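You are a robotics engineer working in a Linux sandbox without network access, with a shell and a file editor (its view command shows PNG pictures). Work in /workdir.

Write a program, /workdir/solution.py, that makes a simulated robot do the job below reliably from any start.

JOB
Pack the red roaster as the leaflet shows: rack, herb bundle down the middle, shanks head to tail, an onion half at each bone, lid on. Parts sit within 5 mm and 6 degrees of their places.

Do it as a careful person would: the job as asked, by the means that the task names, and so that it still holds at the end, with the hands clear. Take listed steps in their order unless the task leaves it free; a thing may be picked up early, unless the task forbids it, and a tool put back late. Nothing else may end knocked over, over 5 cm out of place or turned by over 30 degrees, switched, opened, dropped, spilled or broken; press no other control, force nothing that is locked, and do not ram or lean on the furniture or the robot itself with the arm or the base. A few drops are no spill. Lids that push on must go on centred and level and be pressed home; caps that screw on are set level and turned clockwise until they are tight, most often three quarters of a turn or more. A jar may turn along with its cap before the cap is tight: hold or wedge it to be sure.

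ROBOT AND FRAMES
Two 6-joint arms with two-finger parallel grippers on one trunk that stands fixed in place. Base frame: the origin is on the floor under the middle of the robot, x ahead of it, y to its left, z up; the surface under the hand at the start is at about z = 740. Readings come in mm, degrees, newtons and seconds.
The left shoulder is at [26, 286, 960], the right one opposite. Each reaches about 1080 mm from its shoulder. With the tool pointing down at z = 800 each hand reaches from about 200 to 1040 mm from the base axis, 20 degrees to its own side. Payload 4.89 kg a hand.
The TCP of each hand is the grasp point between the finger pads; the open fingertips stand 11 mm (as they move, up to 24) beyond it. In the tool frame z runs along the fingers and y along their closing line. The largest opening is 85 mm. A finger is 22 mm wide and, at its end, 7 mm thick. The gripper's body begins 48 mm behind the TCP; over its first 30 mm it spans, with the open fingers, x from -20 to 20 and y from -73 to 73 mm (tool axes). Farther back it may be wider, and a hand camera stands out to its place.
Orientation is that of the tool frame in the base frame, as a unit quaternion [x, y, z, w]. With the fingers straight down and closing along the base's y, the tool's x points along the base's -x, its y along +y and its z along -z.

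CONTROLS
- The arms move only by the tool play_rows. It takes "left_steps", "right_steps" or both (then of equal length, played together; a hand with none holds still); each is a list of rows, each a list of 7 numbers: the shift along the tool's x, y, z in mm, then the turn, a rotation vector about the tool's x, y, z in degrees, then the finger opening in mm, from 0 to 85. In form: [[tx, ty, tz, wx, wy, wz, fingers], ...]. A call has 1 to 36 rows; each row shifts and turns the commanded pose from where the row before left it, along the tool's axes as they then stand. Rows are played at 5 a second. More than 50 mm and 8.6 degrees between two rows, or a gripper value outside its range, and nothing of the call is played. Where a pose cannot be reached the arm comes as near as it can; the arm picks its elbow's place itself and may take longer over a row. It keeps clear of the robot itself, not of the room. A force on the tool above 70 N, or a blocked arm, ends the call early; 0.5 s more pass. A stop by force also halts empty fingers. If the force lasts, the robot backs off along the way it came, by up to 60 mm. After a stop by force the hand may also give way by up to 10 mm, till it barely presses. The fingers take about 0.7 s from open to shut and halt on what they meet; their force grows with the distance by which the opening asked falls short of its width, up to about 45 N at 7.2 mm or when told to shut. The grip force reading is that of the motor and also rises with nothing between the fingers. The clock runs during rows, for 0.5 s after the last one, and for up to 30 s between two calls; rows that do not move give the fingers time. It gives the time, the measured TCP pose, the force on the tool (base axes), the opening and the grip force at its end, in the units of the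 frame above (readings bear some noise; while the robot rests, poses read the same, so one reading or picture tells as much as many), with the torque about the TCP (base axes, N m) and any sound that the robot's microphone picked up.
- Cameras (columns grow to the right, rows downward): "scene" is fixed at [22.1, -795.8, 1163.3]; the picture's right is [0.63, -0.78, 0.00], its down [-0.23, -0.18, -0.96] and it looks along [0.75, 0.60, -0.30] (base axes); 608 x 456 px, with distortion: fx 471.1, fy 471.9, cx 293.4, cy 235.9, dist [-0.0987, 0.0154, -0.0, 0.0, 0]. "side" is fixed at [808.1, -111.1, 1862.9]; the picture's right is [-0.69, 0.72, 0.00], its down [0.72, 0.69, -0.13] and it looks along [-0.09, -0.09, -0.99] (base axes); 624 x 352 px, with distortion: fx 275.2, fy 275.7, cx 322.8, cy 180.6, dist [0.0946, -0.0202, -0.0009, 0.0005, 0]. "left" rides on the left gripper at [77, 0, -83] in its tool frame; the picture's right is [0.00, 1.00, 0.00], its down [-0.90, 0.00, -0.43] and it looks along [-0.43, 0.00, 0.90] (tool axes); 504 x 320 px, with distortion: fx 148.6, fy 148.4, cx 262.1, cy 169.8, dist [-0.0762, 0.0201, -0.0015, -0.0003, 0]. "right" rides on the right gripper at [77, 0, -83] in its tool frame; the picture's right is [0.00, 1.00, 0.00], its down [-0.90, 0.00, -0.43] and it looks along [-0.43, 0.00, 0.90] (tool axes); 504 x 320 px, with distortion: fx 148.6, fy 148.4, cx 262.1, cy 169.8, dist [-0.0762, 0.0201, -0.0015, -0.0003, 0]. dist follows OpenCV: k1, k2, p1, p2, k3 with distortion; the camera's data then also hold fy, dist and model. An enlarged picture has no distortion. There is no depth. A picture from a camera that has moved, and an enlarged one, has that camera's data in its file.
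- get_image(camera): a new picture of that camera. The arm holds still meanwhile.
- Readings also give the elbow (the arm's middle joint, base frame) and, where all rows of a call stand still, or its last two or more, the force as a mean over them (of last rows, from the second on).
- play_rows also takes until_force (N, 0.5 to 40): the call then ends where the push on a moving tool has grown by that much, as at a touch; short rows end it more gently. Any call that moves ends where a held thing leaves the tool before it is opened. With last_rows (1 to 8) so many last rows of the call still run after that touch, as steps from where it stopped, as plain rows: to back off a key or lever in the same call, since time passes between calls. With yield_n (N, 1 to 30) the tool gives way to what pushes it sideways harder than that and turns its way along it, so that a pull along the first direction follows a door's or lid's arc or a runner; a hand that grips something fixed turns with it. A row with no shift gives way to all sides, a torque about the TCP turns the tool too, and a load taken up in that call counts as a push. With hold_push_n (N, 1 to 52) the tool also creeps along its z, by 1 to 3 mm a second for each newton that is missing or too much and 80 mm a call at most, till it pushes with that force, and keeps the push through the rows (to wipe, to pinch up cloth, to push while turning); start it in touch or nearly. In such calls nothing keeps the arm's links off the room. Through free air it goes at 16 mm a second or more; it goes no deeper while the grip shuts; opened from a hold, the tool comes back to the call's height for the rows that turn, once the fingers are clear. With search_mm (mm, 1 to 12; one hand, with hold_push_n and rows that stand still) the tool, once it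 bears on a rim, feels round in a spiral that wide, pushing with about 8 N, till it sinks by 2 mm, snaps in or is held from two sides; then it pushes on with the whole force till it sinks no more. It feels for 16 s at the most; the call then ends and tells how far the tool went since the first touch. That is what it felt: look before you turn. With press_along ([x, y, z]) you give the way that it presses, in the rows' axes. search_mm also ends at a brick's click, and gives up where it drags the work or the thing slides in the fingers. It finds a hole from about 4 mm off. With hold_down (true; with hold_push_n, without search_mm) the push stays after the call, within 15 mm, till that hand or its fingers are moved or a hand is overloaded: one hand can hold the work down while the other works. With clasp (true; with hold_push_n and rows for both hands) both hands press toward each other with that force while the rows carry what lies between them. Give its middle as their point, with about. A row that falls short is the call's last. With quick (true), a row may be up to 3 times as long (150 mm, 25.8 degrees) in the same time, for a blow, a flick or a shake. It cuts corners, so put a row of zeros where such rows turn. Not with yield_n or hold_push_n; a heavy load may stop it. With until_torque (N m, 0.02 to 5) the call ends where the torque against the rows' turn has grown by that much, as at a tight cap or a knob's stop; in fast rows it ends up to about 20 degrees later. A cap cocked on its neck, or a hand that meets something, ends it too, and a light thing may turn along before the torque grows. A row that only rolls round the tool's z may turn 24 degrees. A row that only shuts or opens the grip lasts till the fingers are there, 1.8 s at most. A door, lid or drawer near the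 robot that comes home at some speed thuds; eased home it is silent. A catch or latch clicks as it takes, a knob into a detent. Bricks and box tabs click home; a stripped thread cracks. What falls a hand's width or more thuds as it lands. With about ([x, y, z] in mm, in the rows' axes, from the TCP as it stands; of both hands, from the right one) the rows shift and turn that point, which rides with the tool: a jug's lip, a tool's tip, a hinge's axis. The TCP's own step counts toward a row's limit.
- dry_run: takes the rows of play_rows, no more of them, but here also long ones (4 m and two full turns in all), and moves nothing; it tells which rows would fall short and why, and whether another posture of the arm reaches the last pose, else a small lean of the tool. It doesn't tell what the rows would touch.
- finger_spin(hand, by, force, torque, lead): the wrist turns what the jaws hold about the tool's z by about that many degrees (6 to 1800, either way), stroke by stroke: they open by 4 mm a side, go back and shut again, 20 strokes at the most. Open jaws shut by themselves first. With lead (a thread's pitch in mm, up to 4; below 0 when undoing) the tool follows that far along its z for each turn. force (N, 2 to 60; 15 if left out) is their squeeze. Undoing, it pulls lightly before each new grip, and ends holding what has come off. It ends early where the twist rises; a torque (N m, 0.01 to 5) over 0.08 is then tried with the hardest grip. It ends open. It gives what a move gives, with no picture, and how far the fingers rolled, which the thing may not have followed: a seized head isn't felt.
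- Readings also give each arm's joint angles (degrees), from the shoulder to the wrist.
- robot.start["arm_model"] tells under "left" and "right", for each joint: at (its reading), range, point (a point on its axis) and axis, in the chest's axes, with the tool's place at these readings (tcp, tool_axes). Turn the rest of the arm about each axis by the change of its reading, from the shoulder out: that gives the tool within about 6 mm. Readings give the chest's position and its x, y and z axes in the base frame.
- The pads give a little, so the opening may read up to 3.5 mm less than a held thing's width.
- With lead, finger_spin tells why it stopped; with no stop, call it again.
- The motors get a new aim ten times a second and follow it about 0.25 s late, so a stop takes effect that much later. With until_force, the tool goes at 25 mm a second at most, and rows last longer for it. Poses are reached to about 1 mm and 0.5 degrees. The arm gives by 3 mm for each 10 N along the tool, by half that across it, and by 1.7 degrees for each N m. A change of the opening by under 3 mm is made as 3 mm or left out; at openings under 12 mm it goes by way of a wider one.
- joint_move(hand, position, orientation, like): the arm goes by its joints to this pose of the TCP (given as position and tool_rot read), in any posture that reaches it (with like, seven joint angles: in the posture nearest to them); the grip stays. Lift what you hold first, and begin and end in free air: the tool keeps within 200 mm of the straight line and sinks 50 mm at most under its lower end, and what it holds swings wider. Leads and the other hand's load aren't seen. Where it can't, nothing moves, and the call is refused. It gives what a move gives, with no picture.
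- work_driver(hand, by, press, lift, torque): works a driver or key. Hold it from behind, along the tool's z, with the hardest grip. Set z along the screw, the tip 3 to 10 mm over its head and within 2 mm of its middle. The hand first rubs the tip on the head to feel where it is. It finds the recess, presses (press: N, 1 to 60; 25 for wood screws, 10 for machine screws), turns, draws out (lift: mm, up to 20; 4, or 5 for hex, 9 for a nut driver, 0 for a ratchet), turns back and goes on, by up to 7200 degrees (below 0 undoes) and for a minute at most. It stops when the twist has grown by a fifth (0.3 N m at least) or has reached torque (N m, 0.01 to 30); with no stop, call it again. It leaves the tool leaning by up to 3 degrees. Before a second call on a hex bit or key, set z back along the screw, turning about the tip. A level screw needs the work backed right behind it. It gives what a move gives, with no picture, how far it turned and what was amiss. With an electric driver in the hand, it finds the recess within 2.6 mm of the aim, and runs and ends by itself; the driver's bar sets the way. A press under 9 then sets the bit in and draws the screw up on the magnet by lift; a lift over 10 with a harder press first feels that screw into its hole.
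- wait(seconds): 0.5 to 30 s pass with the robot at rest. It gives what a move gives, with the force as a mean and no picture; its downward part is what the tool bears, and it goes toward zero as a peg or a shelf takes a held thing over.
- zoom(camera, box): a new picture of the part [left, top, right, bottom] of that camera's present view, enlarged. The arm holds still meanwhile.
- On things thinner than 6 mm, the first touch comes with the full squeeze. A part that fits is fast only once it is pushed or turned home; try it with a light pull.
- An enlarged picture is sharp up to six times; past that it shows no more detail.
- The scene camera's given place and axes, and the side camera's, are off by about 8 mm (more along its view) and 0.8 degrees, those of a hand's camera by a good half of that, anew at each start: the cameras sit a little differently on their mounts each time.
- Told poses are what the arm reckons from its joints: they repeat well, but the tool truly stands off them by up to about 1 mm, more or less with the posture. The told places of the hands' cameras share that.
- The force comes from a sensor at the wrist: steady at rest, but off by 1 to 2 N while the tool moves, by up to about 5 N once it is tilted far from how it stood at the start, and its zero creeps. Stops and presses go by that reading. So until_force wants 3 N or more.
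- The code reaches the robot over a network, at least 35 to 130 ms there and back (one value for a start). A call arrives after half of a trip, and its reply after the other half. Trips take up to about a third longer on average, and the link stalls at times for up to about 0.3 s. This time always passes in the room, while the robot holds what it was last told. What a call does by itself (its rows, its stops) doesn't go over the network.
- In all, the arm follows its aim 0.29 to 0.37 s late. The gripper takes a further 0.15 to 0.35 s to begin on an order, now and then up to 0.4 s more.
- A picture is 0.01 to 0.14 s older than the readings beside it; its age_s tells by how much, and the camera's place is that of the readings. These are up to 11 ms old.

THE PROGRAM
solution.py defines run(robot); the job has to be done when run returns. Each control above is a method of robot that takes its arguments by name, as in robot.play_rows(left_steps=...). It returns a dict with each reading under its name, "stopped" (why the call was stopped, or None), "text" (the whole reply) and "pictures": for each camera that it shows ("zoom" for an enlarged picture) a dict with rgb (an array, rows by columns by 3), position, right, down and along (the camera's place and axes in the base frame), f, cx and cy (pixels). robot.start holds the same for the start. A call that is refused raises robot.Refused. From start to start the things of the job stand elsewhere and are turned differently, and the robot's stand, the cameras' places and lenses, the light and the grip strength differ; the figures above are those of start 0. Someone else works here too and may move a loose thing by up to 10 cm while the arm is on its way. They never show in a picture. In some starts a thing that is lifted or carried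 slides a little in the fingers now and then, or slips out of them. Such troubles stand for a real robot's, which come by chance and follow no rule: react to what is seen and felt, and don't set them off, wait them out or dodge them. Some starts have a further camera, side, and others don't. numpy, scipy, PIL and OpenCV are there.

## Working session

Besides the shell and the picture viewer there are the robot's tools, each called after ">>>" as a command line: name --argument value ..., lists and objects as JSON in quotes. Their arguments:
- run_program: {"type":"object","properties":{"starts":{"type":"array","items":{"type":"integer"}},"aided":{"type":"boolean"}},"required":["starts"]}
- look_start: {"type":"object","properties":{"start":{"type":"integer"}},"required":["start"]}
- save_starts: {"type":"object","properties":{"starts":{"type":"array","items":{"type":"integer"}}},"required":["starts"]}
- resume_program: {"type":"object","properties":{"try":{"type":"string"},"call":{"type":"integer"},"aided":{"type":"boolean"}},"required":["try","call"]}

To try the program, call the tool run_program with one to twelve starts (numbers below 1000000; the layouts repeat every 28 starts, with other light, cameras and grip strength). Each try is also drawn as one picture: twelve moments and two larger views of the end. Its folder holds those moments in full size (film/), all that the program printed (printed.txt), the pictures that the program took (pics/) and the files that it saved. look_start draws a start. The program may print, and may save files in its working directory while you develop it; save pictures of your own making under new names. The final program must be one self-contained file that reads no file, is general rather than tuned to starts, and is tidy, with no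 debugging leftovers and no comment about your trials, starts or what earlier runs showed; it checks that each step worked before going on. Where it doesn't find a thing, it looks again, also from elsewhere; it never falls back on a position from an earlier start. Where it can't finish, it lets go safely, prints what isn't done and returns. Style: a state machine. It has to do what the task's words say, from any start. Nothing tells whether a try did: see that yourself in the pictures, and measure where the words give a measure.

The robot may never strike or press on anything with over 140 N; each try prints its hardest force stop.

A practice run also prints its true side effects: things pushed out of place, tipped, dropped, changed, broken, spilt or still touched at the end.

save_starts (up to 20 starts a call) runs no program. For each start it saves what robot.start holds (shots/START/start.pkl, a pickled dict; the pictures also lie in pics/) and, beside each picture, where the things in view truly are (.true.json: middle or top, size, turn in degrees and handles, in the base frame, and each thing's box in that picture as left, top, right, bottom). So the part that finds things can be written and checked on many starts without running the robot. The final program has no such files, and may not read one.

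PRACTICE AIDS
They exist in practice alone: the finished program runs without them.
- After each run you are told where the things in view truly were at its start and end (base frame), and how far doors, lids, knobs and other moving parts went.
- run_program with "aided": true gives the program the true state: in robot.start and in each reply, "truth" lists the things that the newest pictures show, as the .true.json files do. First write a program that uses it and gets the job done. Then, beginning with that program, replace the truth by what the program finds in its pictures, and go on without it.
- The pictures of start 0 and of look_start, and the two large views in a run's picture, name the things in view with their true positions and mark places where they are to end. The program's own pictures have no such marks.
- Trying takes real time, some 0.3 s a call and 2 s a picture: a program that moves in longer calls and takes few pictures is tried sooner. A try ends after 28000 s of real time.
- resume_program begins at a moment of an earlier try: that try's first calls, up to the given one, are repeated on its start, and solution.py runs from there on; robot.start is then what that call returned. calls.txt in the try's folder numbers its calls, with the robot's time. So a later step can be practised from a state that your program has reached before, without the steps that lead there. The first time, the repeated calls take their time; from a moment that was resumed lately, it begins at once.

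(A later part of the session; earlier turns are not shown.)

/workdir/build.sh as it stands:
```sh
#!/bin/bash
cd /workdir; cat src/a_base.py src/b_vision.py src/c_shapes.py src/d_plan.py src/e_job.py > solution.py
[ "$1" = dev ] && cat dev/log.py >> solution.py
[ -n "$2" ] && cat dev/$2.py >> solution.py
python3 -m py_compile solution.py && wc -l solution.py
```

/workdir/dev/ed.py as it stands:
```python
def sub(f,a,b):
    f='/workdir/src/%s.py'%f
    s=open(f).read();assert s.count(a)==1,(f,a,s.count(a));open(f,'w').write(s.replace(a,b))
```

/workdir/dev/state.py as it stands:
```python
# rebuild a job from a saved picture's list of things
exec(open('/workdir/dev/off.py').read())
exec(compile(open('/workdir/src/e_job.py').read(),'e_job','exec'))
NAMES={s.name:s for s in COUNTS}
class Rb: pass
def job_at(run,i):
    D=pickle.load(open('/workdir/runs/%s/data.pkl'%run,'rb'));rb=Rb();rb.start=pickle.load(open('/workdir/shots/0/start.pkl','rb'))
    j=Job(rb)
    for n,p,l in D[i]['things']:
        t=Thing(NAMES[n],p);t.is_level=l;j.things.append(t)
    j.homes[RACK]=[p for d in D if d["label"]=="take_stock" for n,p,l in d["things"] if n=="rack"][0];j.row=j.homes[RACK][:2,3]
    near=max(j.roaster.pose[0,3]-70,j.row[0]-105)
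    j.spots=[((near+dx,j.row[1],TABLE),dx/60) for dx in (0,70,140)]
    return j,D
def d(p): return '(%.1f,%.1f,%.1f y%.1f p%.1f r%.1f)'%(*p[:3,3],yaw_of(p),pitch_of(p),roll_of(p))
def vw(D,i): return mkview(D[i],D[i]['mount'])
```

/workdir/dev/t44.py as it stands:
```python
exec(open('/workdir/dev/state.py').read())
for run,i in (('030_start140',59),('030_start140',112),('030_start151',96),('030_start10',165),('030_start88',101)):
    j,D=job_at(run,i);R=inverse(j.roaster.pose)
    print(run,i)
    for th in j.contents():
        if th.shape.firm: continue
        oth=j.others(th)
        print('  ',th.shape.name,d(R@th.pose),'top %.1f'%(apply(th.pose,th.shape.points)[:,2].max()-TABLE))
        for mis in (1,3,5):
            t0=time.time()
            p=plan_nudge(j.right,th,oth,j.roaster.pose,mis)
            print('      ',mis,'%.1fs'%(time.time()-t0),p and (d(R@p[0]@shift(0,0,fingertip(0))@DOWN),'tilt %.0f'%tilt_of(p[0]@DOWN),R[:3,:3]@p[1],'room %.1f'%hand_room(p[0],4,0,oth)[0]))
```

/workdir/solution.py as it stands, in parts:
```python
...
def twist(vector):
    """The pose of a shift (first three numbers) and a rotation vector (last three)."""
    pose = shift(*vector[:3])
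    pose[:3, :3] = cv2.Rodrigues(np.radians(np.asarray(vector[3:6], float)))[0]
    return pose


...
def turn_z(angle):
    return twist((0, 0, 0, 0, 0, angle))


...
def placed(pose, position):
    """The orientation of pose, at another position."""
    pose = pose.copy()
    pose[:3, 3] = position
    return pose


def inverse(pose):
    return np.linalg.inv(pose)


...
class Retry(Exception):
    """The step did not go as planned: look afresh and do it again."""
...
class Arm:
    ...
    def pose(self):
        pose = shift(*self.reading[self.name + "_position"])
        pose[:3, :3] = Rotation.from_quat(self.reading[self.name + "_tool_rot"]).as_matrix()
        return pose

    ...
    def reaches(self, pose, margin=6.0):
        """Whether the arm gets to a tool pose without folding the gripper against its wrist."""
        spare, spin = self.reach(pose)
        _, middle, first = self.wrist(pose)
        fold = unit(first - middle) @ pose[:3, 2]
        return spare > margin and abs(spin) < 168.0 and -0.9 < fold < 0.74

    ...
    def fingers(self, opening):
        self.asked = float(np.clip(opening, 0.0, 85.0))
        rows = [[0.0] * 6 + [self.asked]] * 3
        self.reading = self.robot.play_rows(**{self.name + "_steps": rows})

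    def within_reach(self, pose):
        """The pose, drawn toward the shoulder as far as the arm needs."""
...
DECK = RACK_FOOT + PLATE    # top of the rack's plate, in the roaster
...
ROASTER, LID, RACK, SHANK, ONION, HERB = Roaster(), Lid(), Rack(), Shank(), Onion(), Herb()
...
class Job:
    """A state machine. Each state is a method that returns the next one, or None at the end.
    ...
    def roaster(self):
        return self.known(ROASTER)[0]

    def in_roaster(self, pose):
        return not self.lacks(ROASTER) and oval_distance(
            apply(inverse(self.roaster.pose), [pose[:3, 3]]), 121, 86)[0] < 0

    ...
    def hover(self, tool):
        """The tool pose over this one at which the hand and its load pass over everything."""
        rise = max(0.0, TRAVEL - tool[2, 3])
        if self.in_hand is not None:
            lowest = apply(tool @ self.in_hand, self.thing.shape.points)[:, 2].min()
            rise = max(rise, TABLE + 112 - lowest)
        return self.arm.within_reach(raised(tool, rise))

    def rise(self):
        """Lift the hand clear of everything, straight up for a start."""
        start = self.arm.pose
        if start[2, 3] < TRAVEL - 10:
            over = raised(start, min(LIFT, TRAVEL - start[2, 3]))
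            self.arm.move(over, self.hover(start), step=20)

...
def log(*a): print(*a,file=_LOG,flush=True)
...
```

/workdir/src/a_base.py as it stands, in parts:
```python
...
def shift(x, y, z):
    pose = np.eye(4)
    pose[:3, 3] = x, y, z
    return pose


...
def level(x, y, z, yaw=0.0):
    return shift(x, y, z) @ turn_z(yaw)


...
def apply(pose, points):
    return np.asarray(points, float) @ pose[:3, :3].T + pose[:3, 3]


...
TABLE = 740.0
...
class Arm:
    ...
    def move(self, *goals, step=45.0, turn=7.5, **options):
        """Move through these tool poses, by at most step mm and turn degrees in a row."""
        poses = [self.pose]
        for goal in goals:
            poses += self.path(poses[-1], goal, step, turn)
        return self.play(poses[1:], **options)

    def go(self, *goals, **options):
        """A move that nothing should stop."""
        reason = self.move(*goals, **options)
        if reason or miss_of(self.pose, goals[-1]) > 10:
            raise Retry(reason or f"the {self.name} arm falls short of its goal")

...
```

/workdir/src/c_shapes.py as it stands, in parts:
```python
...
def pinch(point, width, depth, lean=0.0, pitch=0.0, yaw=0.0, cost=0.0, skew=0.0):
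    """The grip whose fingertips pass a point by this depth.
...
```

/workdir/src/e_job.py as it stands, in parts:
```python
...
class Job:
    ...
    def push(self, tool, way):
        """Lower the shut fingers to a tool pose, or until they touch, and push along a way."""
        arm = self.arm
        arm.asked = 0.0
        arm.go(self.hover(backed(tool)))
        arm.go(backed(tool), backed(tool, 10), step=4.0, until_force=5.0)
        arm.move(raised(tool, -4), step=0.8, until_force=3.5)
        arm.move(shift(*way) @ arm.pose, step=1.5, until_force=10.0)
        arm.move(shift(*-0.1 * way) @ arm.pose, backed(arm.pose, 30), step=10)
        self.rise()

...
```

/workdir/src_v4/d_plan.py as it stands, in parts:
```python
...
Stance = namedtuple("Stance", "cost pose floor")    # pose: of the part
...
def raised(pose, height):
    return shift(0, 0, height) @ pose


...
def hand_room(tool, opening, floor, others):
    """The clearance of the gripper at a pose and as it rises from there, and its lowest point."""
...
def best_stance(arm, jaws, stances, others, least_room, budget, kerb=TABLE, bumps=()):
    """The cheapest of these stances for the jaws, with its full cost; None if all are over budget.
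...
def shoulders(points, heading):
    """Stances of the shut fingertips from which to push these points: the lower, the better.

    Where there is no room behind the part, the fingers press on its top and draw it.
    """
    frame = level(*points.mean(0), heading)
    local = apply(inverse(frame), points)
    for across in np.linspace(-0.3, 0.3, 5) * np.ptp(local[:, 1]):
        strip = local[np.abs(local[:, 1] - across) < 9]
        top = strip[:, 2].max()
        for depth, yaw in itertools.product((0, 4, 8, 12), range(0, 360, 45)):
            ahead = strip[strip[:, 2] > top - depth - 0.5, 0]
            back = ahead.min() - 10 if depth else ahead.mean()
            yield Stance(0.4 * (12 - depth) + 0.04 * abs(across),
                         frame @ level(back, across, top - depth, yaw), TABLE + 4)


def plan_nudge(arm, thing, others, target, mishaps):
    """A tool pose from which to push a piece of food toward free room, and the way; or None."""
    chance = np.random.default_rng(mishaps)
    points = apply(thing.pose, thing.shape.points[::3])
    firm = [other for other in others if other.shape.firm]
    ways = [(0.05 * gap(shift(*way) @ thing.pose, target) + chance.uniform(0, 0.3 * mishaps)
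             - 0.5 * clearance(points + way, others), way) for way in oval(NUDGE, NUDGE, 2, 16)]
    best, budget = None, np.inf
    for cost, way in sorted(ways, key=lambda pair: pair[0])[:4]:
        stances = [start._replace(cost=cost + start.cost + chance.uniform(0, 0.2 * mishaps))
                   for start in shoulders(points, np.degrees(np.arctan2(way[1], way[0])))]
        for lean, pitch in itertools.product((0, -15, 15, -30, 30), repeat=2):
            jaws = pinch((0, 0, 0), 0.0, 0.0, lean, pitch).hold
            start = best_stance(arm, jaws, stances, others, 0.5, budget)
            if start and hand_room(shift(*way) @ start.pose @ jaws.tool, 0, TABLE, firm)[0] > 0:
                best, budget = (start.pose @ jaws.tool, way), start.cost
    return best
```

View /workdir/pics/m.png

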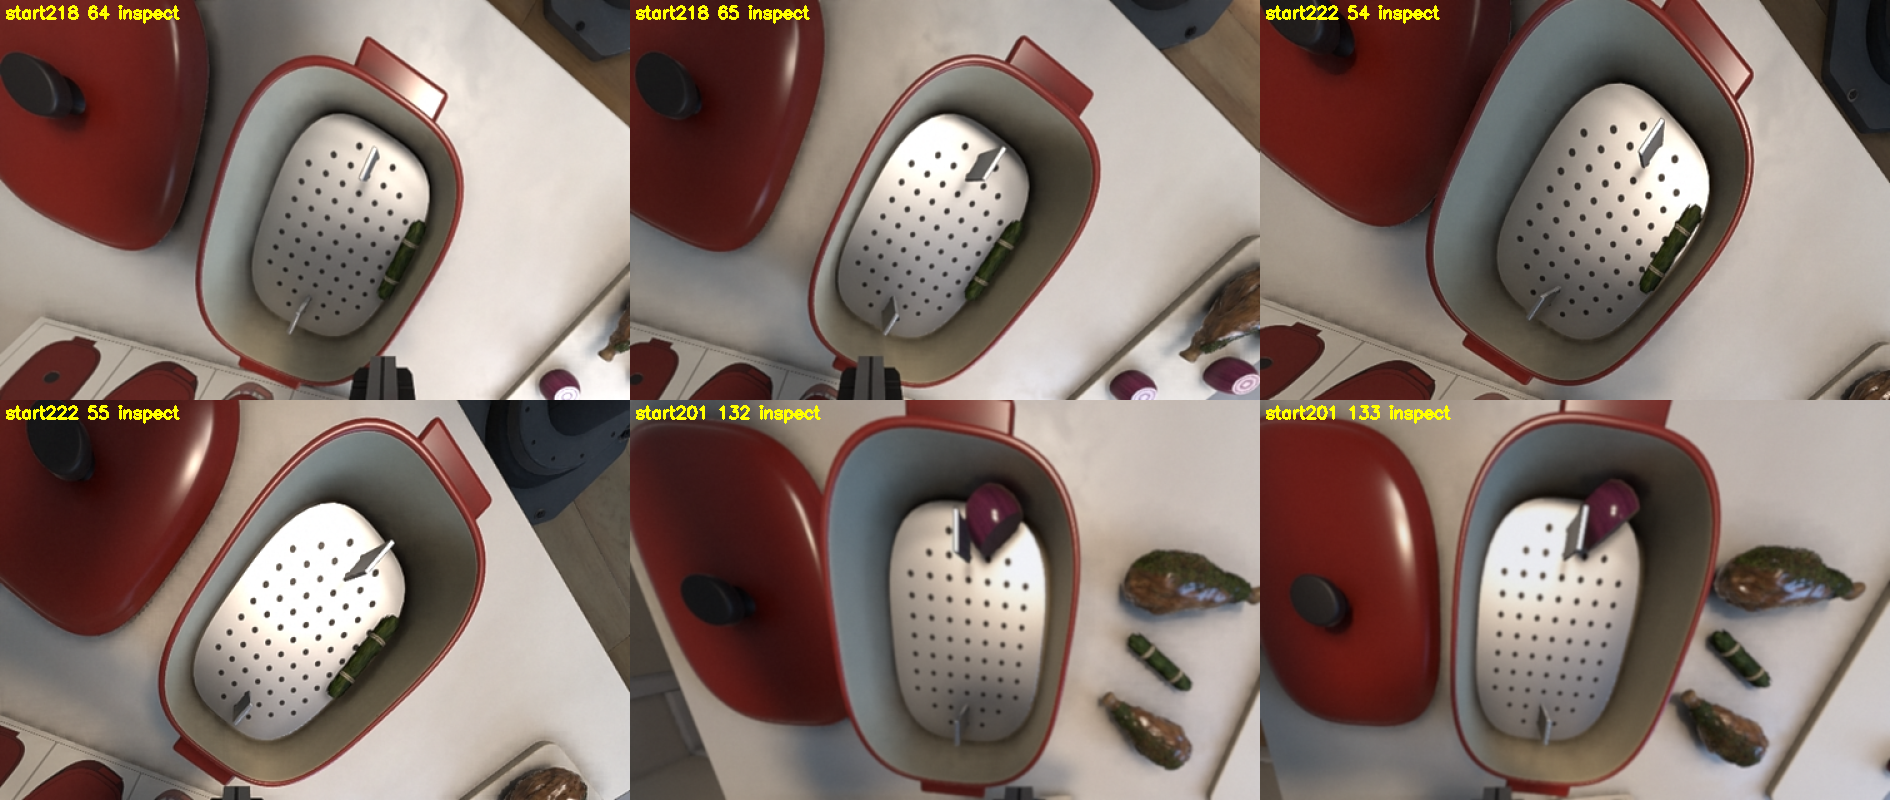

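```bash
cd /workdir && grep -A3 -E "draw" runs/035_start201/log.txt | cut -c1-150 | tail -40; grep -A3 -E "draw" runs/035_start222/log.txt | cut -c1-150 | tail -15; grep -c draw runs/03[0-5]*/log.txt | grep -v ":0"
```

```text
--
   draw (696.4,-108.4,818.6 y22.5 p-0.0 r0.0) [33.3 13.8  0. ]
    #399 r 21 rows ask 0.0 -> [697.0, -108.0, 829.9] F [-0.7, -0.4, -0.1] w 0.0 f 31.6 
    #400 r 20 rows ask 0.0 -> [696.8, -108.2, 823.0] F [-0.3, -0.1, 0.5] w 0.0 f 31.4 stopped in row 13 (right hand): the force on the tool changed by
    #401 r 25 rows ask 0.0 -> [728.9, -95.0, 822.3] F [-0.2, -0.6, 0.1] w 0.0 f 30.7 
--
   draw (695.2,-108.9,820.1 y22.5 p-0.0 r0.0) [33.3 13.8  0. ]
    #409 r 21 rows ask 0.0 -> [694.6, -108.4, 830.0] F [0.0, -0.1, -0.2] w 0.0 f 30.7 
    #410 r 18 rows ask 0.0 -> [694.6, -108.5, 822.7] F [-0.1, 0.0, 0.4] w 0.0 f 31.3 stopped in row 13 (right hand): the force on the tool changed by 
    #411 r 24 rows ask 0.0 -> [727.1, -95.0, 823.1] F [-0.7, 0.2, -0.2] w 0.0 f 31.3 
--
   draw (695.1,-109.0,819.9 y22.5 p-0.0 r0.0) [33.3 13.8  0. ]
    #419 r 21 rows ask 0.0 -> [695.3, -109.4, 830.6] F [-0.4, 0.0, 0.3] w 0.0 f 31.2 
    #420 r 19 rows ask 0.0 -> [695.3, -109.3, 822.8] F [-0.3, -0.2, 0.2] w 0.0 f 31.0 stopped in row 13 (right hand): the force on the tool changed by
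    #421 r 25 rows ask 0.0 -> [727.0, -95.8, 822.6] F [0.1, -0.9, 0.0] w 0.0 f 31.0 
--
   draw (697.0,-109.0,821.9 y22.5 p-0.0 r0.0) [33.3 13.8  0. ]
    #429 r 21 rows ask 0.0 -> [697.6, -109.4, 832.2] F [-0.3, -0.1, 0.1] w 0.0 f 31.4 
    #430 r 18 rows ask 0.0 -> [697.3, -109.3, 822.7] F [-0.5, -1.0, 0.1] w 0.0 f 31.1 stopped in row 17 (right hand): the force on the tool changed by
    #431 r 25 rows ask 0.0 -> [730.1, -96.0, 822.6] F [-0.6, 0.0, -0.5] w 0.0 f 31.4 
--
   draw (701.1,-107.3,818.5 y-67.5 p-0.0 r-15.0) [33.3 13.8  0. ]
    #439 r 22 rows ask 0.0 -> [704.3, -105.9, 828.4] F [-1.2, 0.1, 0.7] w 0.0 f 31.3 
    #440 r 18 rows ask 0.0 -> [702.4, -106.5, 822.7] F [-0.8, 0.3, 0.8] w 0.0 f 31.4 stopped in row 12 (right hand): the force on the tool changed by 
    #441 r 24 rows ask 0.0 -> [734.4, -93.3, 822.9] F [-1.7, 0.5, 0.1] w 0.0 f 31.4 
--
   draw (698.0,-115.4,818.6 y-67.5 p-0.0 r0.0) [33.3 13.8  0. ]
    #449 r 21 rows ask 0.0 -> [698.6, -115.5, 829.2] F [-0.6, -0.3, -0.1] w 0.0 f 31.0 
    #450 r 19 rows ask 0.0 -> [698.4, -115.2, 822.9] F [0.0, -0.8, 1.2] w 0.0 f 28.7 stopped in row 11 (right hand): the force on the tool changed by 
    #451 r 24 rows ask 0.0 -> [731.7, -102.1, 823.2] F [-0.3, -0.7, -0.2] w 0.0 f 31.1 
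--
   draw (694.6,-109.0,816.8 y22.5 p-0.0 r0.0) [33.3 13.8  0. ]
    #459 r 22 rows ask 0.0 -> [694.1, -108.5, 826.9] F [0.0, 0.1, -0.6] w 0.0 f 31.0 
    #460 r 18 rows ask 0.0 -> [695.0, -109.0, 822.8] F [-0.6, -0.2, 0.1] w 0.0 f 31.0 stopped in row 9 (right hand): the force on the tool changed by 
    #461 r 25 rows ask 0.0 -> [726.7, -95.7, 822.8] F [-0.5, 0.5, -0.1] w 0.0 f 30.8 
--
   draw (694.8,-108.8,818.0 y-22.5 p-0.0 r0.0) [33.3 13.8  0. ]
    #469 r 22 rows ask 0.0 -> [695.3, -109.1, 828.5] F [-0.5, -0.9, 0.4] w 0.0 f 30.8 
    #470 r 19 rows ask 0.0 -> [695.4, -109.1, 823.1] F [0.4, -0.4, 1.1] w 0.0 f 31.3 stopped in row 11 (right hand): the force on the tool changed by 
    #471 r 24 rows ask 0.0 -> [729.7, -94.8, 823.0] F [-0.7, -0.5, 0.1] w 0.0 f 30.9 
--
   draw (794.6,-173.5,793.6 y18.5 p-14.5 r15.5) [-13.8 -33.3   0. ]
    #192 r 28 rows ask 0.0 -> [795.9, -176.0, 803.7] F [-0.7, 1.9, 1.1] w 0.0 f 23.1 
    #193 r 18 rows ask 0.0 -> [794.7, -174.8, 795.4] F [-0.4, 1.7, 1.7] w 0.0 f 18.9 stopped in row 15 (right hand): the force on the tool changed by 
    #194 r 24 rows ask 0.0 -> [779.8, -207.0, 793.9] F [-0.8, 2.7, 0.0] w 0.0 f 22.7 
--
   draw (798.3,-171.5,794.4 y-90.0 p15.0 r0.0) [ 25.5 -25.5   0. ]
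    #202 r 28 rows ask 0.0 -> [798.5, -171.2, 804.9] F [-0.7, 1.8, 0.3] w 0.0 f 22.3 
    #203 r 19 rows ask 0.0 -> [798.6, -171.4, 794.7] F [-0.4, 1.9, 1.0] w 0.0 f 22.7 stopped in row 19 (right hand): the force on the tool changed by 
    #204 r 24 rows ask 0.0 -> [825.2, -196.6, 795.3] F [-1.4, 2.1, -0.3] w 0.0 f 22.5 
--
   draw (798.3,-171.5,794.4 y90.0 p-15.0 r0.0) [ -0. -36.   0.]
    #212 r 27 rows ask 0.0 -> [798.1, -171.1, 804.4] F [-0.7, 1.6, 0.6] w 0.0 f 22.8 
    #213 r 18 rows ask 0.0 -> [797.6, -171.0, 794.8] F [-0.7, 2.1, 1.6] w 0.0 f 23.4 stopped in row 18 (right hand): the force on the tool changed by 
    #214 r 24 rows ask 0.0 -> [798.0, -206.6, 795.2] F [-0.2, 3.0, -0.5] w 0.0 f 22.9 
runs/030_start10/log.txt:5
runs/030_start105/log.txt:1
runs/030_start140/log.txt:7
runs/030_start146/log.txt:4
runs/030_start151/log.txt:5
runs/031_start105/log.txt:2
runs/035_start199/log.txt:3
runs/035_start201/log.txt:12
runs/035_start218/log.txt:11
runs/035_start222/log.txt:12
```

```bash
cd /workdir && cp -r src src_v5 && cat > /tmp/e.py <<'EOF'
exec(open('/workdir/dev/ed.py').read())
sub('d_plan','''        for depth, yaw in itertools.product((0, 4, 8, 12), range(0, 360, 45)):
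            ahead = strip[strip[:, 2] > top - depth - 0.5, 0]
            back = ahead.min() - 10 if depth else ahead.mean()
            yield Stance(0.4 * (12 - depth) + 0.04 * abs(across),
                         frame @ level(back, across, top - depth, yaw), TABLE + 4)
''','''        for depth, behind in ((12, 10), (8, 10), (4, 10), (0, 0), (0, -4), (0, -8)):
            back = strip[strip[:, 2] > top - depth - 0.5, 0].min() - behind
            yield Stance(0.4 * (12 - depth) + 0.04 * abs(across) + 0.15 * max(0, -behind),
                         frame @ shift(back, across, top - depth), TABLE + 4)
''')
sub('d_plan','''    """A tool pose from which to push a piece of food toward free room, and the way; or None."""
''','''    """A tool pose from which to push a piece of food toward free room, and the way; or None.

    Fingers that point back against the way tend to slide off.
    """
''')
sub('d_plan','''        for lean, pitch in itertools.product((0, -15, 15, -30, 30), repeat=2):
            jaws = pinch((0, 0, 0), 0.0, 0.0, lean, pitch).hold
            start = best_stance(arm, jaws, stances, others, 0.5, budget)
            if start and hand_room(shift(*way) @ start.pose @ jaws.tool, 0, TABLE, firm)[0] > 0:
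                best, budget = (start.pose @ jaws.tool, way), start.cost
''','''        for lean, pitch, yaw in itertools.product(angles, angles, range(0, 360, 45)):
            jaws, risk = pinch((0, 0, 0), 0.0, 0.0, lean, pitch, yaw).hold, 0.15 * max(0, pitch)
            start = best_stance(arm, jaws, stances, others, 0.5, budget - risk)
            if start and hand_room(shift(*way) @ start.pose @ jaws.tool, 0, TABLE, firm)[0] > 0:
                best, budget = (start.pose @ jaws.tool, way), start.cost + risk
''')
sub('d_plan','''    chance = np.random.default_rng(mishaps)
    points = apply(thing.pose, thing.shape.points[::3])
''','''    chance, angles = np.random.default_rng(mishaps), (0, -15, 15, -30, 30)
    points = apply(thing.pose, thing.shape.points[::3])
''')
sub('e_job','''        """Lower the shut fingers to a tool pose, or until they touch, and push along a way."""''','''        """Lower the shut fingers to a tool pose, or until they press, and push along a way."""''')
sub('e_job','''        arm.move(raised(tool, -4), step=0.8, until_force=3.5)
''','''        if arm.move(raised(tool, -4), step=0.8, until_force=3.5):
            arm.go(raised(arm.pose, -2.0))
''')
EOF
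python3 /tmp/e.py && sed -i "s/^for run,i in .*/for run,i in (('035_start218',64),('035_start222',54),('035_start201',132),('030_start140',59),('030_start151',96),('030_start10',165)):/" dev/t44.py && cat dev/off.py | head -20 && python3 dev/t44.py
```

```text
import sys,glob,pickle,time,os
from PIL import Image
np_=__import__('numpy');np_.set_printoptions(linewidth=170,suppress=True,precision=2)
exec(open('/workdir/src/a_base.py').read())
for n in ('b_vision','c_shapes','d_plan'):
    if os.path.exists('/workdir/src/%s.py'%n): exec(compile(open('/workdir/src/%s.py'%n).read(),n,'exec'))
class FakeArm: pass
def mkview(d,mount=None):
    a=FakeArm();a.camera=d['camera'];a.opening=d['opening'];a.mount=np.eye(4) if mount is None else mount
    v=View(d['picture'],a);v.label=d['label'];v.arm=d['arm'];v.truth=d['truth'];return v
def tr(v,name): return [t for t in v.truth if t['name']==name]
SETS=sorted(glob.glob('/workdir/runs/01[34]_*/data.pkl'))
def views(f):
    m=pickle.load(open(f.replace('data.pkl','mount.pkl'),'rb'))
    return [mkview(d,m[d['arm']]) for d in pickle.load(open(f,'rb'))]
def grid(ims,cols,size=None,out='/workdir/pics/m.png'):
    ims=[np.clip(i,0,255).astype(np.uint8) for i in ims];ims=[np.dstack([i]*3) if i.ndim==2 else i for i in ims]
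    size=size or ims[0].shape[1::-1];ims=[cv2.resize(i,size,interpolation=cv2.INTER_AREA) for i in ims]
    while len(ims)%cols: ims.append(ims[0]*0)
    Image.fromarray(np.vstack([np.hstack(ims[i:i+cols]) for i in range(0,len(ims),cols)])).save(out)
035_start218 64
   herb bundle (-17.9,68.7,22.2 y2.2 p-0.0 r-0.0) top 31.0
       1 9.9s ('(-18.0,63.4,31.0 y88.4 p0.0 r-0.0)', 'tilt 0', array([ -0.98, -35.99,   0.  ]), 'room 3.6')
       3 10.1s ('(-18.0,63.4,31.0 y88.4 p0.0 r-0.0)', 'tilt 0', array([ -0.98, -35.99,   0.  ]), 'room 3.6')
       5 9.1s ('(-18.0,63.4,31.0 y88.4 p0.0 r-0.0)', 'tilt 0', array([ -0.98, -35.99,   0.  ]), 'room 3.6')
035_start222 54
   herb bundle (-30.1,62.0,22.2 y5.8 p-0.0 r0.0) top 31.0
       1 10.0s ('(-30.1,57.3,31.0 y89.3 p-0.0 r-0.0)', 'tilt 0', array([ -0.45, -36.  ,  -0.  ]), 'room 8.0')
       3 9.2s ('(-30.1,57.3,31.0 y89.3 p-0.0 r-0.0)', 'tilt 0', array([ -0.45, -36.  ,  -0.  ]), 'room 8.0')
       5 8.4s ('(-30.1,57.3,31.0 y89.3 p-0.0 r-0.0)', 'tilt 0', array([ -0.45, -36.  ,  -0.  ]), 'room 8.0')
035_start201 132
   onion half (-96.1,17.1,29.7 y142.0 p-45.5 r-100.3) top 52.5
       1 3.6s ('(-95.3,17.2,52.5 y67.9 p0.0 r0.0)', 'tilt 0', array([33.16, 14.01, -0.01]), 'room 4.6')
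       3 3.2s ('(-95.3,17.2,52.5 y67.9 p0.0 r0.0)', 'tilt 0', array([33.16, 14.01, -0.01]), 'room 4.6')
       5 3.2s ('(-95.3,17.2,52.5 y67.9 p0.0 r0.0)', 'tilt 0', array([33.16, 14.01, -0.01]), 'room 4.6')
030_start140 59
   herb bundle (-7.6,24.5,22.2 y22.5 p-0.0 r-0.0) top 31.0
       1 16.6s None
       3 15.4s None
       5 16.7s None
   shank (-26.9,43.0,39.2 y3.8 p-0.0 r-0.0) top 62.7
       1 1.3s ('(-91.3,29.1,50.7 y-23.9 p-0.0 r-0.0)', 'tilt 0', array([33.59, 12.95,  0.  ]), 'room 9.4')
       3 1.2s ('(-91.3,29.1,50.7 y-23.9 p-0.0 r-0.0)', 'tilt 0', array([33.59, 12.95,  0.  ]), 'room 9.4')
       5 1.2s ('(-91.3,29.1,50.7 y-23.9 p-0.0 r-0.0)', 'tilt 0', array([33.59, 12.95,  0.  ]), 'room 9.4')
030_start151 96
   herb bundle (6.6,-21.9,22.2 y-160.4 p-0.0 r0.0) top 31.0
       1 12.8s None
       3 12.6s None
       5 13.0s None
   shank (27.8,-41.1,39.2 y-178.5 p-0.0 r0.0) top 62.7
       1 2.2s ('(90.7,-25.6,50.7 y-155.7 p-0.0 r0.0)', 'tilt 0', array([-32.8 , -14.83,   0.  ]), 'room 6.7')
       3 1.3s ('(90.7,-25.6,50.7 y-155.7 p-0.0 r0.0)', 'tilt 0', array([-32.8 , -14.83,   0.  ]), 'room 6.7')
       5 1.3s ('(90.7,-25.6,50.7 y-155.7 p-0.0 r0.0)', 'tilt 0', array([-32.8 , -14.83,   0.  ]), 'room 6.7')
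030_start10 165
   shank (31.0,-55.8,32.3 y-168.2 p9.6 r179.2) top 65.7
       1 2.7s ('(68.6,-55.6,65.6 y-67.7 p0.0 r-0.0)', 'tilt 0', array([-33.21,  13.9 ,   0.01]), 'room 9.6')
       3 2.7s ('(73.6,-43.7,65.6 y22.3 p0.0 r0.0)', 'tilt 0', array([-33.21,  13.9 ,   0.01]), 'room 12.0')
       5 2.4s ('(73.6,-43.7,65.6 y22.3 p0.0 r0.0)', 'tilt 0', array([-33.21,  13.9 ,   0.01]), 'room 12.0')
```

```bash
cd /workdir && ./build.sh dev drop
```

```text
2093 solution.py
```

>>> run_program --starts '[201,218,222]' --aided true

```text
start 201: the program ran to its end; ended at 1307 s after 653 calls; force stops 0; side effects: none; picture: runs/036_start201/film.png
truly, at the start (base frame, mm): red roaster middle [788.0, -135.0, 784.0], turned -90.0 degrees; roasting rack middle [724.0, 67.0, 771.0], turned 98.0 degrees; seared lamb shank middle [678.0, 317.0, 778.0], turned -177.0 degrees; red onion half middle [876.0, 319.0, 766.0], turned 40.0 degrees; seared lamb shank middle [675.0, 212.0, 778.0], turned -16.0 degrees; red onion half middle [889.0, 159.0, 760.0], turned 169.0 degrees; herb bundle middle [983.0, 187.0, 749.0], turned -69.0 degrees; red roaster lid middle [779.0, -339.0, 770.0], turned -88.0 degrees; white prep board middle [785.0, 255.0, 746.0], turned -89.0 degrees
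truly, at the end (base frame, mm): red roaster middle [788.0, -135.0, 784.0], turned -90.0 degrees; roasting rack middle [788.0, -134.0, 775.0], turned 89.0 degrees; seared lamb shank middle [759.0, -93.0, 779.0], turned -2.0 degrees; red onion half middle [718.0, -173.0, 767.0], turned 93.0 degrees; seared lamb shank middle [816.0, -176.0, 779.0], turned -180.0 degrees; red onion half middle [860.0, -99.0, 767.0], turned -116.0 degrees; herb bundle middle [785.0, -135.0, 762.0], turned -92.0 degrees; red roaster lid middle [788.0, -135.0, 850.0], turned -90.0 degrees
The roaster is packed.

start 218: the program ran to its end; ended at 1347 s after 640 calls; force stops 0; side effects: braise shank was dropped, not set down; picture: runs/036_start218/film.png
truly, at the start (base frame, mm): red roaster middle [852.0, -262.0, 784.0], turned -88.0 degrees; roasting rack middle [835.0, -75.0, 771.0], turned -90.0 degrees; seared lamb shank middle [689.0, 148.0, 778.0], turned 180.0 degrees; red onion half middle [791.0, 151.0, 766.0], turned 99.0 degrees; seared lamb shank middle [743.0, 64.0, 778.0], turned 0.0 degrees; red onion half middle [865.0, 64.0, 766.0], turned -90.0 degrees; herb bundle middle [883.0, 158.0, 761.0], turned 54.0 degrees; red roaster lid middle [854.0, -503.0, 770.0], turned -89.0 degrees; white prep board middle [835.0, 103.0, 746.0], turned -90.0 degrees
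truly, at the end (base frame, mm): red roaster middle [852.0, -262.0, 784.0], turned -88.0 degrees; roasting rack middle [854.0, -264.0, 775.0], turned 92.0 degrees; seared lamb shank middle [821.0, -221.0, 779.0], turned 1.0 degrees; red onion half middle [782.0, -303.0, 767.0], turned -56.0 degrees; seared lamb shank middle [878.0, -303.0, 779.0], turned -180.0 degrees; red onion half middle [919.0, -222.0, 767.0], turned -57.0 degrees; herb bundle middle [850.0, -262.0, 762.0], turned 96.0 degrees; red roaster lid middle [852.0, -262.0, 850.0], turned -88.0 degrees
The roaster is packed.

start 222: the program ran to its end; ended at 615 s after 299 calls; force stops 0; side effects: none; picture: runs/036_start222/film.png
truly, at the start (base frame, mm): red roaster middle [829.0, -225.0, 784.0], turned -89.0 degrees; roasting rack middle [863.0, -27.0, 771.0], turned -92.0 degrees; seared lamb shank middle [771.0, 218.0, 778.0], turned 32.0 degrees; red onion half middle [928.0, 197.0, 766.0], turned 160.0 degrees; seared lamb shank middle [784.0, 117.0, 778.0], turned 1.0 degrees; red onion half middle [925.0, 110.0, 766.0], turned -40.0 degrees; herb bundle middle [1020.0, 181.0, 761.0], turned -45.0 degrees; red roaster lid middle [846.0, -443.0, 770.0], turned -93.0 degrees; white prep board middle [875.0, 158.0, 746.0], turned -89.0 degrees
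truly, at the end (base frame, mm): red roaster middle [828.0, -225.0, 784.0], turned -89.0 degrees; roasting rack middle [828.0, -225.0, 775.0], turned -90.0 degrees; seared lamb shank middle [857.0, -268.0, 779.0], turned -178.0 degrees; red onion half middle [760.0, -263.0, 767.0], turned 173.0 degrees; seared lamb shank middle [800.0, -185.0, 779.0], turned 1.0 degrees; red onion half middle [897.0, -186.0, 767.0], turned -25.0 degrees; herb bundle middle [828.0, -227.0, 762.0], turned -89.0 degrees; red roaster lid middle [829.0, -226.0, 850.0], turned -89.0 degrees
The roaster is packed.
```

```bash
cd /workdir; python3 dev/sum.py runs/036_* | sed 's/scan(\])//g' | grep -E "^==|<|END" | cut -c1-230; grep -A4 -E "draw" runs/036_*/log.txt -h | cut -c1-150; python3 dev/judge.py runs/036_*
```

```text
== runs/036_start201
c57 p27 rack m[ -0.2,0.9,0.0 y-0.3 t0] x-79.0 room 12.0/3.2 R g0.97 f38.9 c0.91 <SLIP forced at [ 0.  0. 70.]> <the held thing left the tool> scan('rack ERR(0.0,0.4,0.5 y0.1 t0)']) =0
c99 p39 herb m[ 1.8,-0.5,0.0 y0.3 t0] x-15.4 room 12.0/12.0 L g0.92 <the fingers did not get to the herb bundle> =1
c201 p66 shank m[ 0.4,0.8,0.0 y0.7 t0] x7.0 room 12.0/1.3 R g0.80 f22.6 c0.79 <SLIP forced at [ 0.  0. 85.]> <the held thing left the tool> scan('shank ERR(0.1,-0.7,-2.6 y-1.3 t81)']) !shank~[0.1,0.2,-0.7 y-0.7 t81] =2
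c245 p79 shank x4.0 room 0.1/12.0 R g0.95 <the fingers did not get to the shank> =2
c256 p82 shank x4.0 room 0.3/12.0 R g0.94 <the fingers did not get to the shank> !shank~[0.5,-0.1,0.5 y2.1 t0] =1
c267 p85 shank x-14.0 room -0.0/12.0 R g0.67 f20.7 c0.97 <the right arm falls short of its goal> h-2.0 =2
c327 p98 shank m[ 0.3,1.0,0.0 y0.6 t0] x4.0 room 12.0/0.9 R g0.93 f17.7 <SLIP forced at [ -0.   -0.  115.2]> <the held thing left the tool>   =1
c352 p107 herb x-0.0 room 9.6/12.0 R g0.86 <the fingers did not get to the herb bundle> scan('shank ERR(0.7,-0.5,-1.1 y-1.3 t53)']) !shank~[0.7,-0.5,-1.0 y-1.0 t53] =1
c509 p147 onion m[ 0.0,0.7,0.0 y0.0 t0] x-2.1 room 12.0/1.0 R g0.82 f37.4 c0.85 <SLIP forced at [ 0.  0. 70.]> <the held thing left the tool> scan('onion half ERR(-0.7,0.4,1.9 y0.0 t0)']) =5
c556 p160 onion m[ 0.1,0.7,0.0 y0.0 t0] x-2.1 room 12.0/1.0 R g0.96 f37.5 <SLIP forced at [ -0.6  89.7 125.5]> <the held thing left the tool>   =5 scan('onion half ERR(0.1,0.7,1.8 y0.0 t33)']) !onion~[0.3,0.6,1.2 y0.0 t33] =5
c631 p184 lid m[ 0.3,-0.4,-0.0 y0.3 t0] x-0.0 room 12.0/12.0 R g0.89 f38.8 <SLIP forced at [-0.  -0.  32.8]> <the held thing left the tool> scan('lid ERR(-0.0,0.2,-1.3 y0.1 t0)']) =7 <The roaster is packed.>
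END t=1307 real 1588 setbacks 11 transfers 30 pics 191
== runs/036_start218
c37 p17 rack m[ -0.8,-0.0,0.0 y0.0 t0] x-79.0 room 12.0/3.2 R g0.93 f44.3 <SLIP after 3.6s moved [ 29.9 -31.8 106. ] carry> <the held thing left the tool> scan('rack ERR(-0.6,-1.1,0.1 y-0.2 t0)']) =0
c144 p48 shank x13.0 room 2.8/2.5 R g0.84 f26.4 <SLIP after 1.9s moved [ -0.3  -0.2 104.9] carry> <the held thing left the tool>  scan('shank ERR(-1.1,0.3,0.5 y0.7 t25)']) !shank~[-1.4,-0.1,0.9 y0.6 t25] =2
c205 p66 shank m[ -0.4,0.7,0.0 y0.1 t0] x7.0 room 12.0/0.6 R g0.94 f24.3 <SLIP forced at [-22.6  53.1 115.4]> <the held thing left the tool>   !herbLOST[-3.4,18.4,0.2 y6.9 t0] <the herb bundle is not where it was in the roaster> s
c242 p81 shank x-24.0 room 1.1/12.0 R g0.53 <the fingers did not get to the shank>   !shank~[11.8,-12.6,-3.6 y-176.6 t0] =1
c261 p88 shank x5.5 room 0.7/12.0 R g0.51 <the fingers did not get to the shank>   !shank~[9.9,-13.4,-5.1 y-177.6 t0] =1
c280 p95 shank x-7.0 room 0.2/12.0 R g0.48 <the fingers did not get to the shank>   !shank~[-1.3,-0.1,-7.8 y0.2 t0] !shank~[12.0,-13.0,-0.9 y-176.4 t0] =1
c299 p102 shank x-10.6 room 6.2/12.0 R g0.45 <the fingers did not get to the shank>   !shank~[9.6,-13.7,-6.5 y-177.4 t0] =1
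c318 p109 shank <no grip on the shank>   !shankLOST[-37.0,0.2,0.2 y0.6 t0] <the shank is not where it was in the roaster> scan('shank ERR(-0.7,0.2,-0.5 y0.9 t0)']) scan('herb bundle ERR(-0.7,0.9,0.1 y-0.3 t0)']) =1
c349 p121 herb <no grip on the shank> =1
c359 p123 herb <no grip on the shank> =1
c427 p138 shank m[ -0.3,-0.1,0.0 y-0.3 t0] x5.5 room 12.0/0.4 R g0.91 f18.7 <SLIP forced at [ -7.1  24.8 115.7]> <the held thing left the tool> scan('shank ERR(-0.0,-0.6,-0.9 y-0.6 t103)']) !shank~[0.2,-0.3,0.7 y-0.5 t103] =1
c505 p158 shank m[ -0.9,0.1,0.0 y-0.1 t0] x-24.0 room 12.0/-0.6 R g0.93 f16.6 <SLIP after 2.4s moved [  0.    0.6 131.8] carry> <SOUND ['heard: thud']> <the held thing left the tool> scan('shank ERR(-0.4,-0.5,0.2 y0.9 t0)']) =2
c618 p193 lid m[ -1.1,0.2,0.0 y0.0 t0] x-0.0 room 12.0/12.0 R g1.00 f43.7 <SLIP forced at [-0.   0.  33.5]> <the held thing left the tool> scan('lid ERR(-0.9,-0.7,-0.6 y0.2 t0)']) =7 <The roaster is packed.>
END t=1347 real 1652 setbacks 15 transfers 29 pics 200
== runs/036_start222
c37 p17 rack m[ 0.1,-2.3,0.0 y-0.4 t0] x-79.0 room 12.0/3.2 R g0.95 f28.9 c0.89 <SLIP forced at [ 0.  -0.  80.3]> <the held thing left the tool> scan('rack ERR(0.1,-2.7,-0.5 y-0.0 t0)']) =0
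c278 p80 lid m[ -0.8,-1.8,0.0 y0.1 t0] x-0.0 room 12.0/12.0 R g1.00 f28.6 h-0.3 =7 <The roaster is packed.>
END t=614 real 744 setbacks 1 transfers 12 pics 85
   draw (754.3,-228.1,818.9 y0.0 p-0.0 r0.0) [36.  0.  0.]
    #320 r 21 rows ask 0.0 -> [754.6, -227.9, 828.6] F [-0.1, -0.1, 0.7] w 0.0 f 35.7 
    #321 r 18 rows ask 0.0 -> [754.2, -227.9, 817.7] F [-0.5, -0.1, 1.6] w 0.0 f 35.0 stopped in row 18 (right hand): the force on the tool changed by
    #323 r 24 rows ask 0.0 -> [789.9, -227.9, 817.2] F [-2.3, 0.6, 3.6] w 0.0 f 35.3 
Setback: no grip on the shank
--
   draw (811.9,-270.6,811.6 y0.0 p-0.0 r0.0) [36.  0.  0.]
    #351 r 23 rows ask 0.0 -> [811.9, -270.4, 821.9] F [-0.1, 0.7, 0.7] w 0.0 f 36.3 
    #352 r 18 rows ask 0.0 -> [811.8, -270.2, 808.1] F [-1.2, 0.2, 2.2] w 0.0 f 35.7 
    #353 r 24 rows ask 0.0 -> [847.7, -269.7, 808.1] F [-0.4, -0.4, 1.6] w 0.0 f 36.1 
Setback: no grip on the shank
--
   draw (910.5,-282.5,782.4 y-67.5 p15.0 r-0.0) [-33.3 -13.8   0. ]
    #361 r 31 rows ask 0.0 -> [911.3, -282.7, 793.1] F [0.1, 0.0, 0.5] w 0.0 f 35.3 
    #362 r 19 rows ask 0.0 -> [910.9, -282.4, 782.3] F [0.3, -0.3, 2.4] w 0.0 f 34.9 stopped in row 17 (right hand): the force on the tool changed by 
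    #364 r 24 rows ask 0.0 -> [878.7, -296.7, 782.6] F [1.7, 0.8, 3.7] w 0.0 f 35.1 
Setback: no grip on the shank
036_start201  bundle 3.0/2 shank 1.4/2 shank 0.0/0 onion 0.0/0 onion 2.8/0 rack 1.0/1 lid 0.0/0
036_start218  bundle 2.0/4 shank 1.9/1 shank 3.6/2 onion 1.5/0 onion 1.7/0 rack 2.8/0 lid 0.0/0
036_start222  bundle 2.0/0 shank 2.5/1 shank 0.9/0 onion 1.8/0 onion 0.4/0 rack 0.0/1 lid 1.4/0
('herb bundle', 0) mean [-1.7 -0.6  0.7] sd [1.2 1.  2.5] max 3.0
('seared lamb shank', -28) mean [-0.6  0.5 -1. ] sd [1.  0.7 0.8] max 1.9
('seared lamb shank', 28) mean [-1.1 -1.1 -0.3] sd [1.7 1.  1.2] max 3.6
('red onion half', -70) mean [-0.   0.2  0. ] sd [1.1 0.7 0. ] max 1.8
('red onion half', 70) mean [ 0.  -0.9  0. ] sd [1.5 0.8 0. ] max 2.8
('roasting rack', 0) mean [ 0.6 -0.4 -0.7] sd [0.9 1.3 0.5] max 2.8
('red roaster lid', 0) mean [ 0.3 -0.3  0. ] sd [0.5 0.5 0. ] max 1.4
```

```bash
cd /workdir && cat build.sh && cat > dev/wall.py <<'EOF'

# ---- saboteur: puts the herb at the wall, drops an onion half in a corner
SLOTS=(SLOTS[0],SLOTS[1],SLOTS[4])
_W=dict(herb=0,onion=0)
_sd=Job.set_down
def _sd2(s):
    g=np.random.default_rng(int(abs(s.right.mount[0,3])*1000)+_W['onion'])
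    arm=s.arm;R=s.roaster.pose
    if s.thing.shape is ONION and s.in_roaster(s.plan.goal) and _W['onion']<2:
        _W['onion']+=1
        sx,sy=g.choice([-1,1],2);p=apply(R,[sx*g.uniform(88,100),sy*g.uniform(8,26),135])
        want=placed(twist([0,0,0,*g.uniform(-25,25,2),0])@s.arm.pose@s.in_hand,p)@inverse(s.in_hand)
        arm.move(arm.within_reach(want));log('    SLIP forced at',apply(inverse(R),(arm.pose@s.in_hand)[:3,3]))
        arm.fingers(arm.opening+14);arm.fingers(40);raise Retry('dropped')
    r=_sd(s)
    if s.thing.shape is HERB and s.in_roaster(s.plan.goal) and _W['herb']<1:
        _W['herb']+=1;sy=g.choice([-1,1]);x=g.uniform(-4,4)
        jaw=pinch((0,0,0),0.,0.).hold.tool
        a=R@level(x,-sy*25,DECK+5,90)@jaw;b=R@level(x+g.uniform(-25,25),sy*53,DECK+5,90)@jaw
        if not arm.reaches(a): a,b=a@turn_z(180),b@turn_z(180)
        arm.asked=0.;arm.go(s.hover(a));arm.go(a,step=10);arm.move(b,step=3,until_force=4);arm.move(shift(*(a-b)[:3,3]*0.1)@arm.pose);s.rise()
        log('    SLIP herb pushed to the wall')
    return r
_sd2.__name__='set_down';Job.set_down=_sd2
EOF
./build.sh dev wall; tail -3 solution.py
```

```text
#!/bin/bash
cd /workdir; cat src/a_base.py src/b_vision.py src/c_shapes.py src/d_plan.py src/e_job.py > solution.py
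[ "$1" = dev ] && cat dev/log.py >> solution.py
[ -n "$2" ] && cat dev/$2.py >> solution.py
python3 -m py_compile solution.py && wc -l solution.py
2088 solution.py
        log('    SLIP herb pushed to the wall')
    return r
_sd2.__name__='set_down';Job.set_down=_sd2
```

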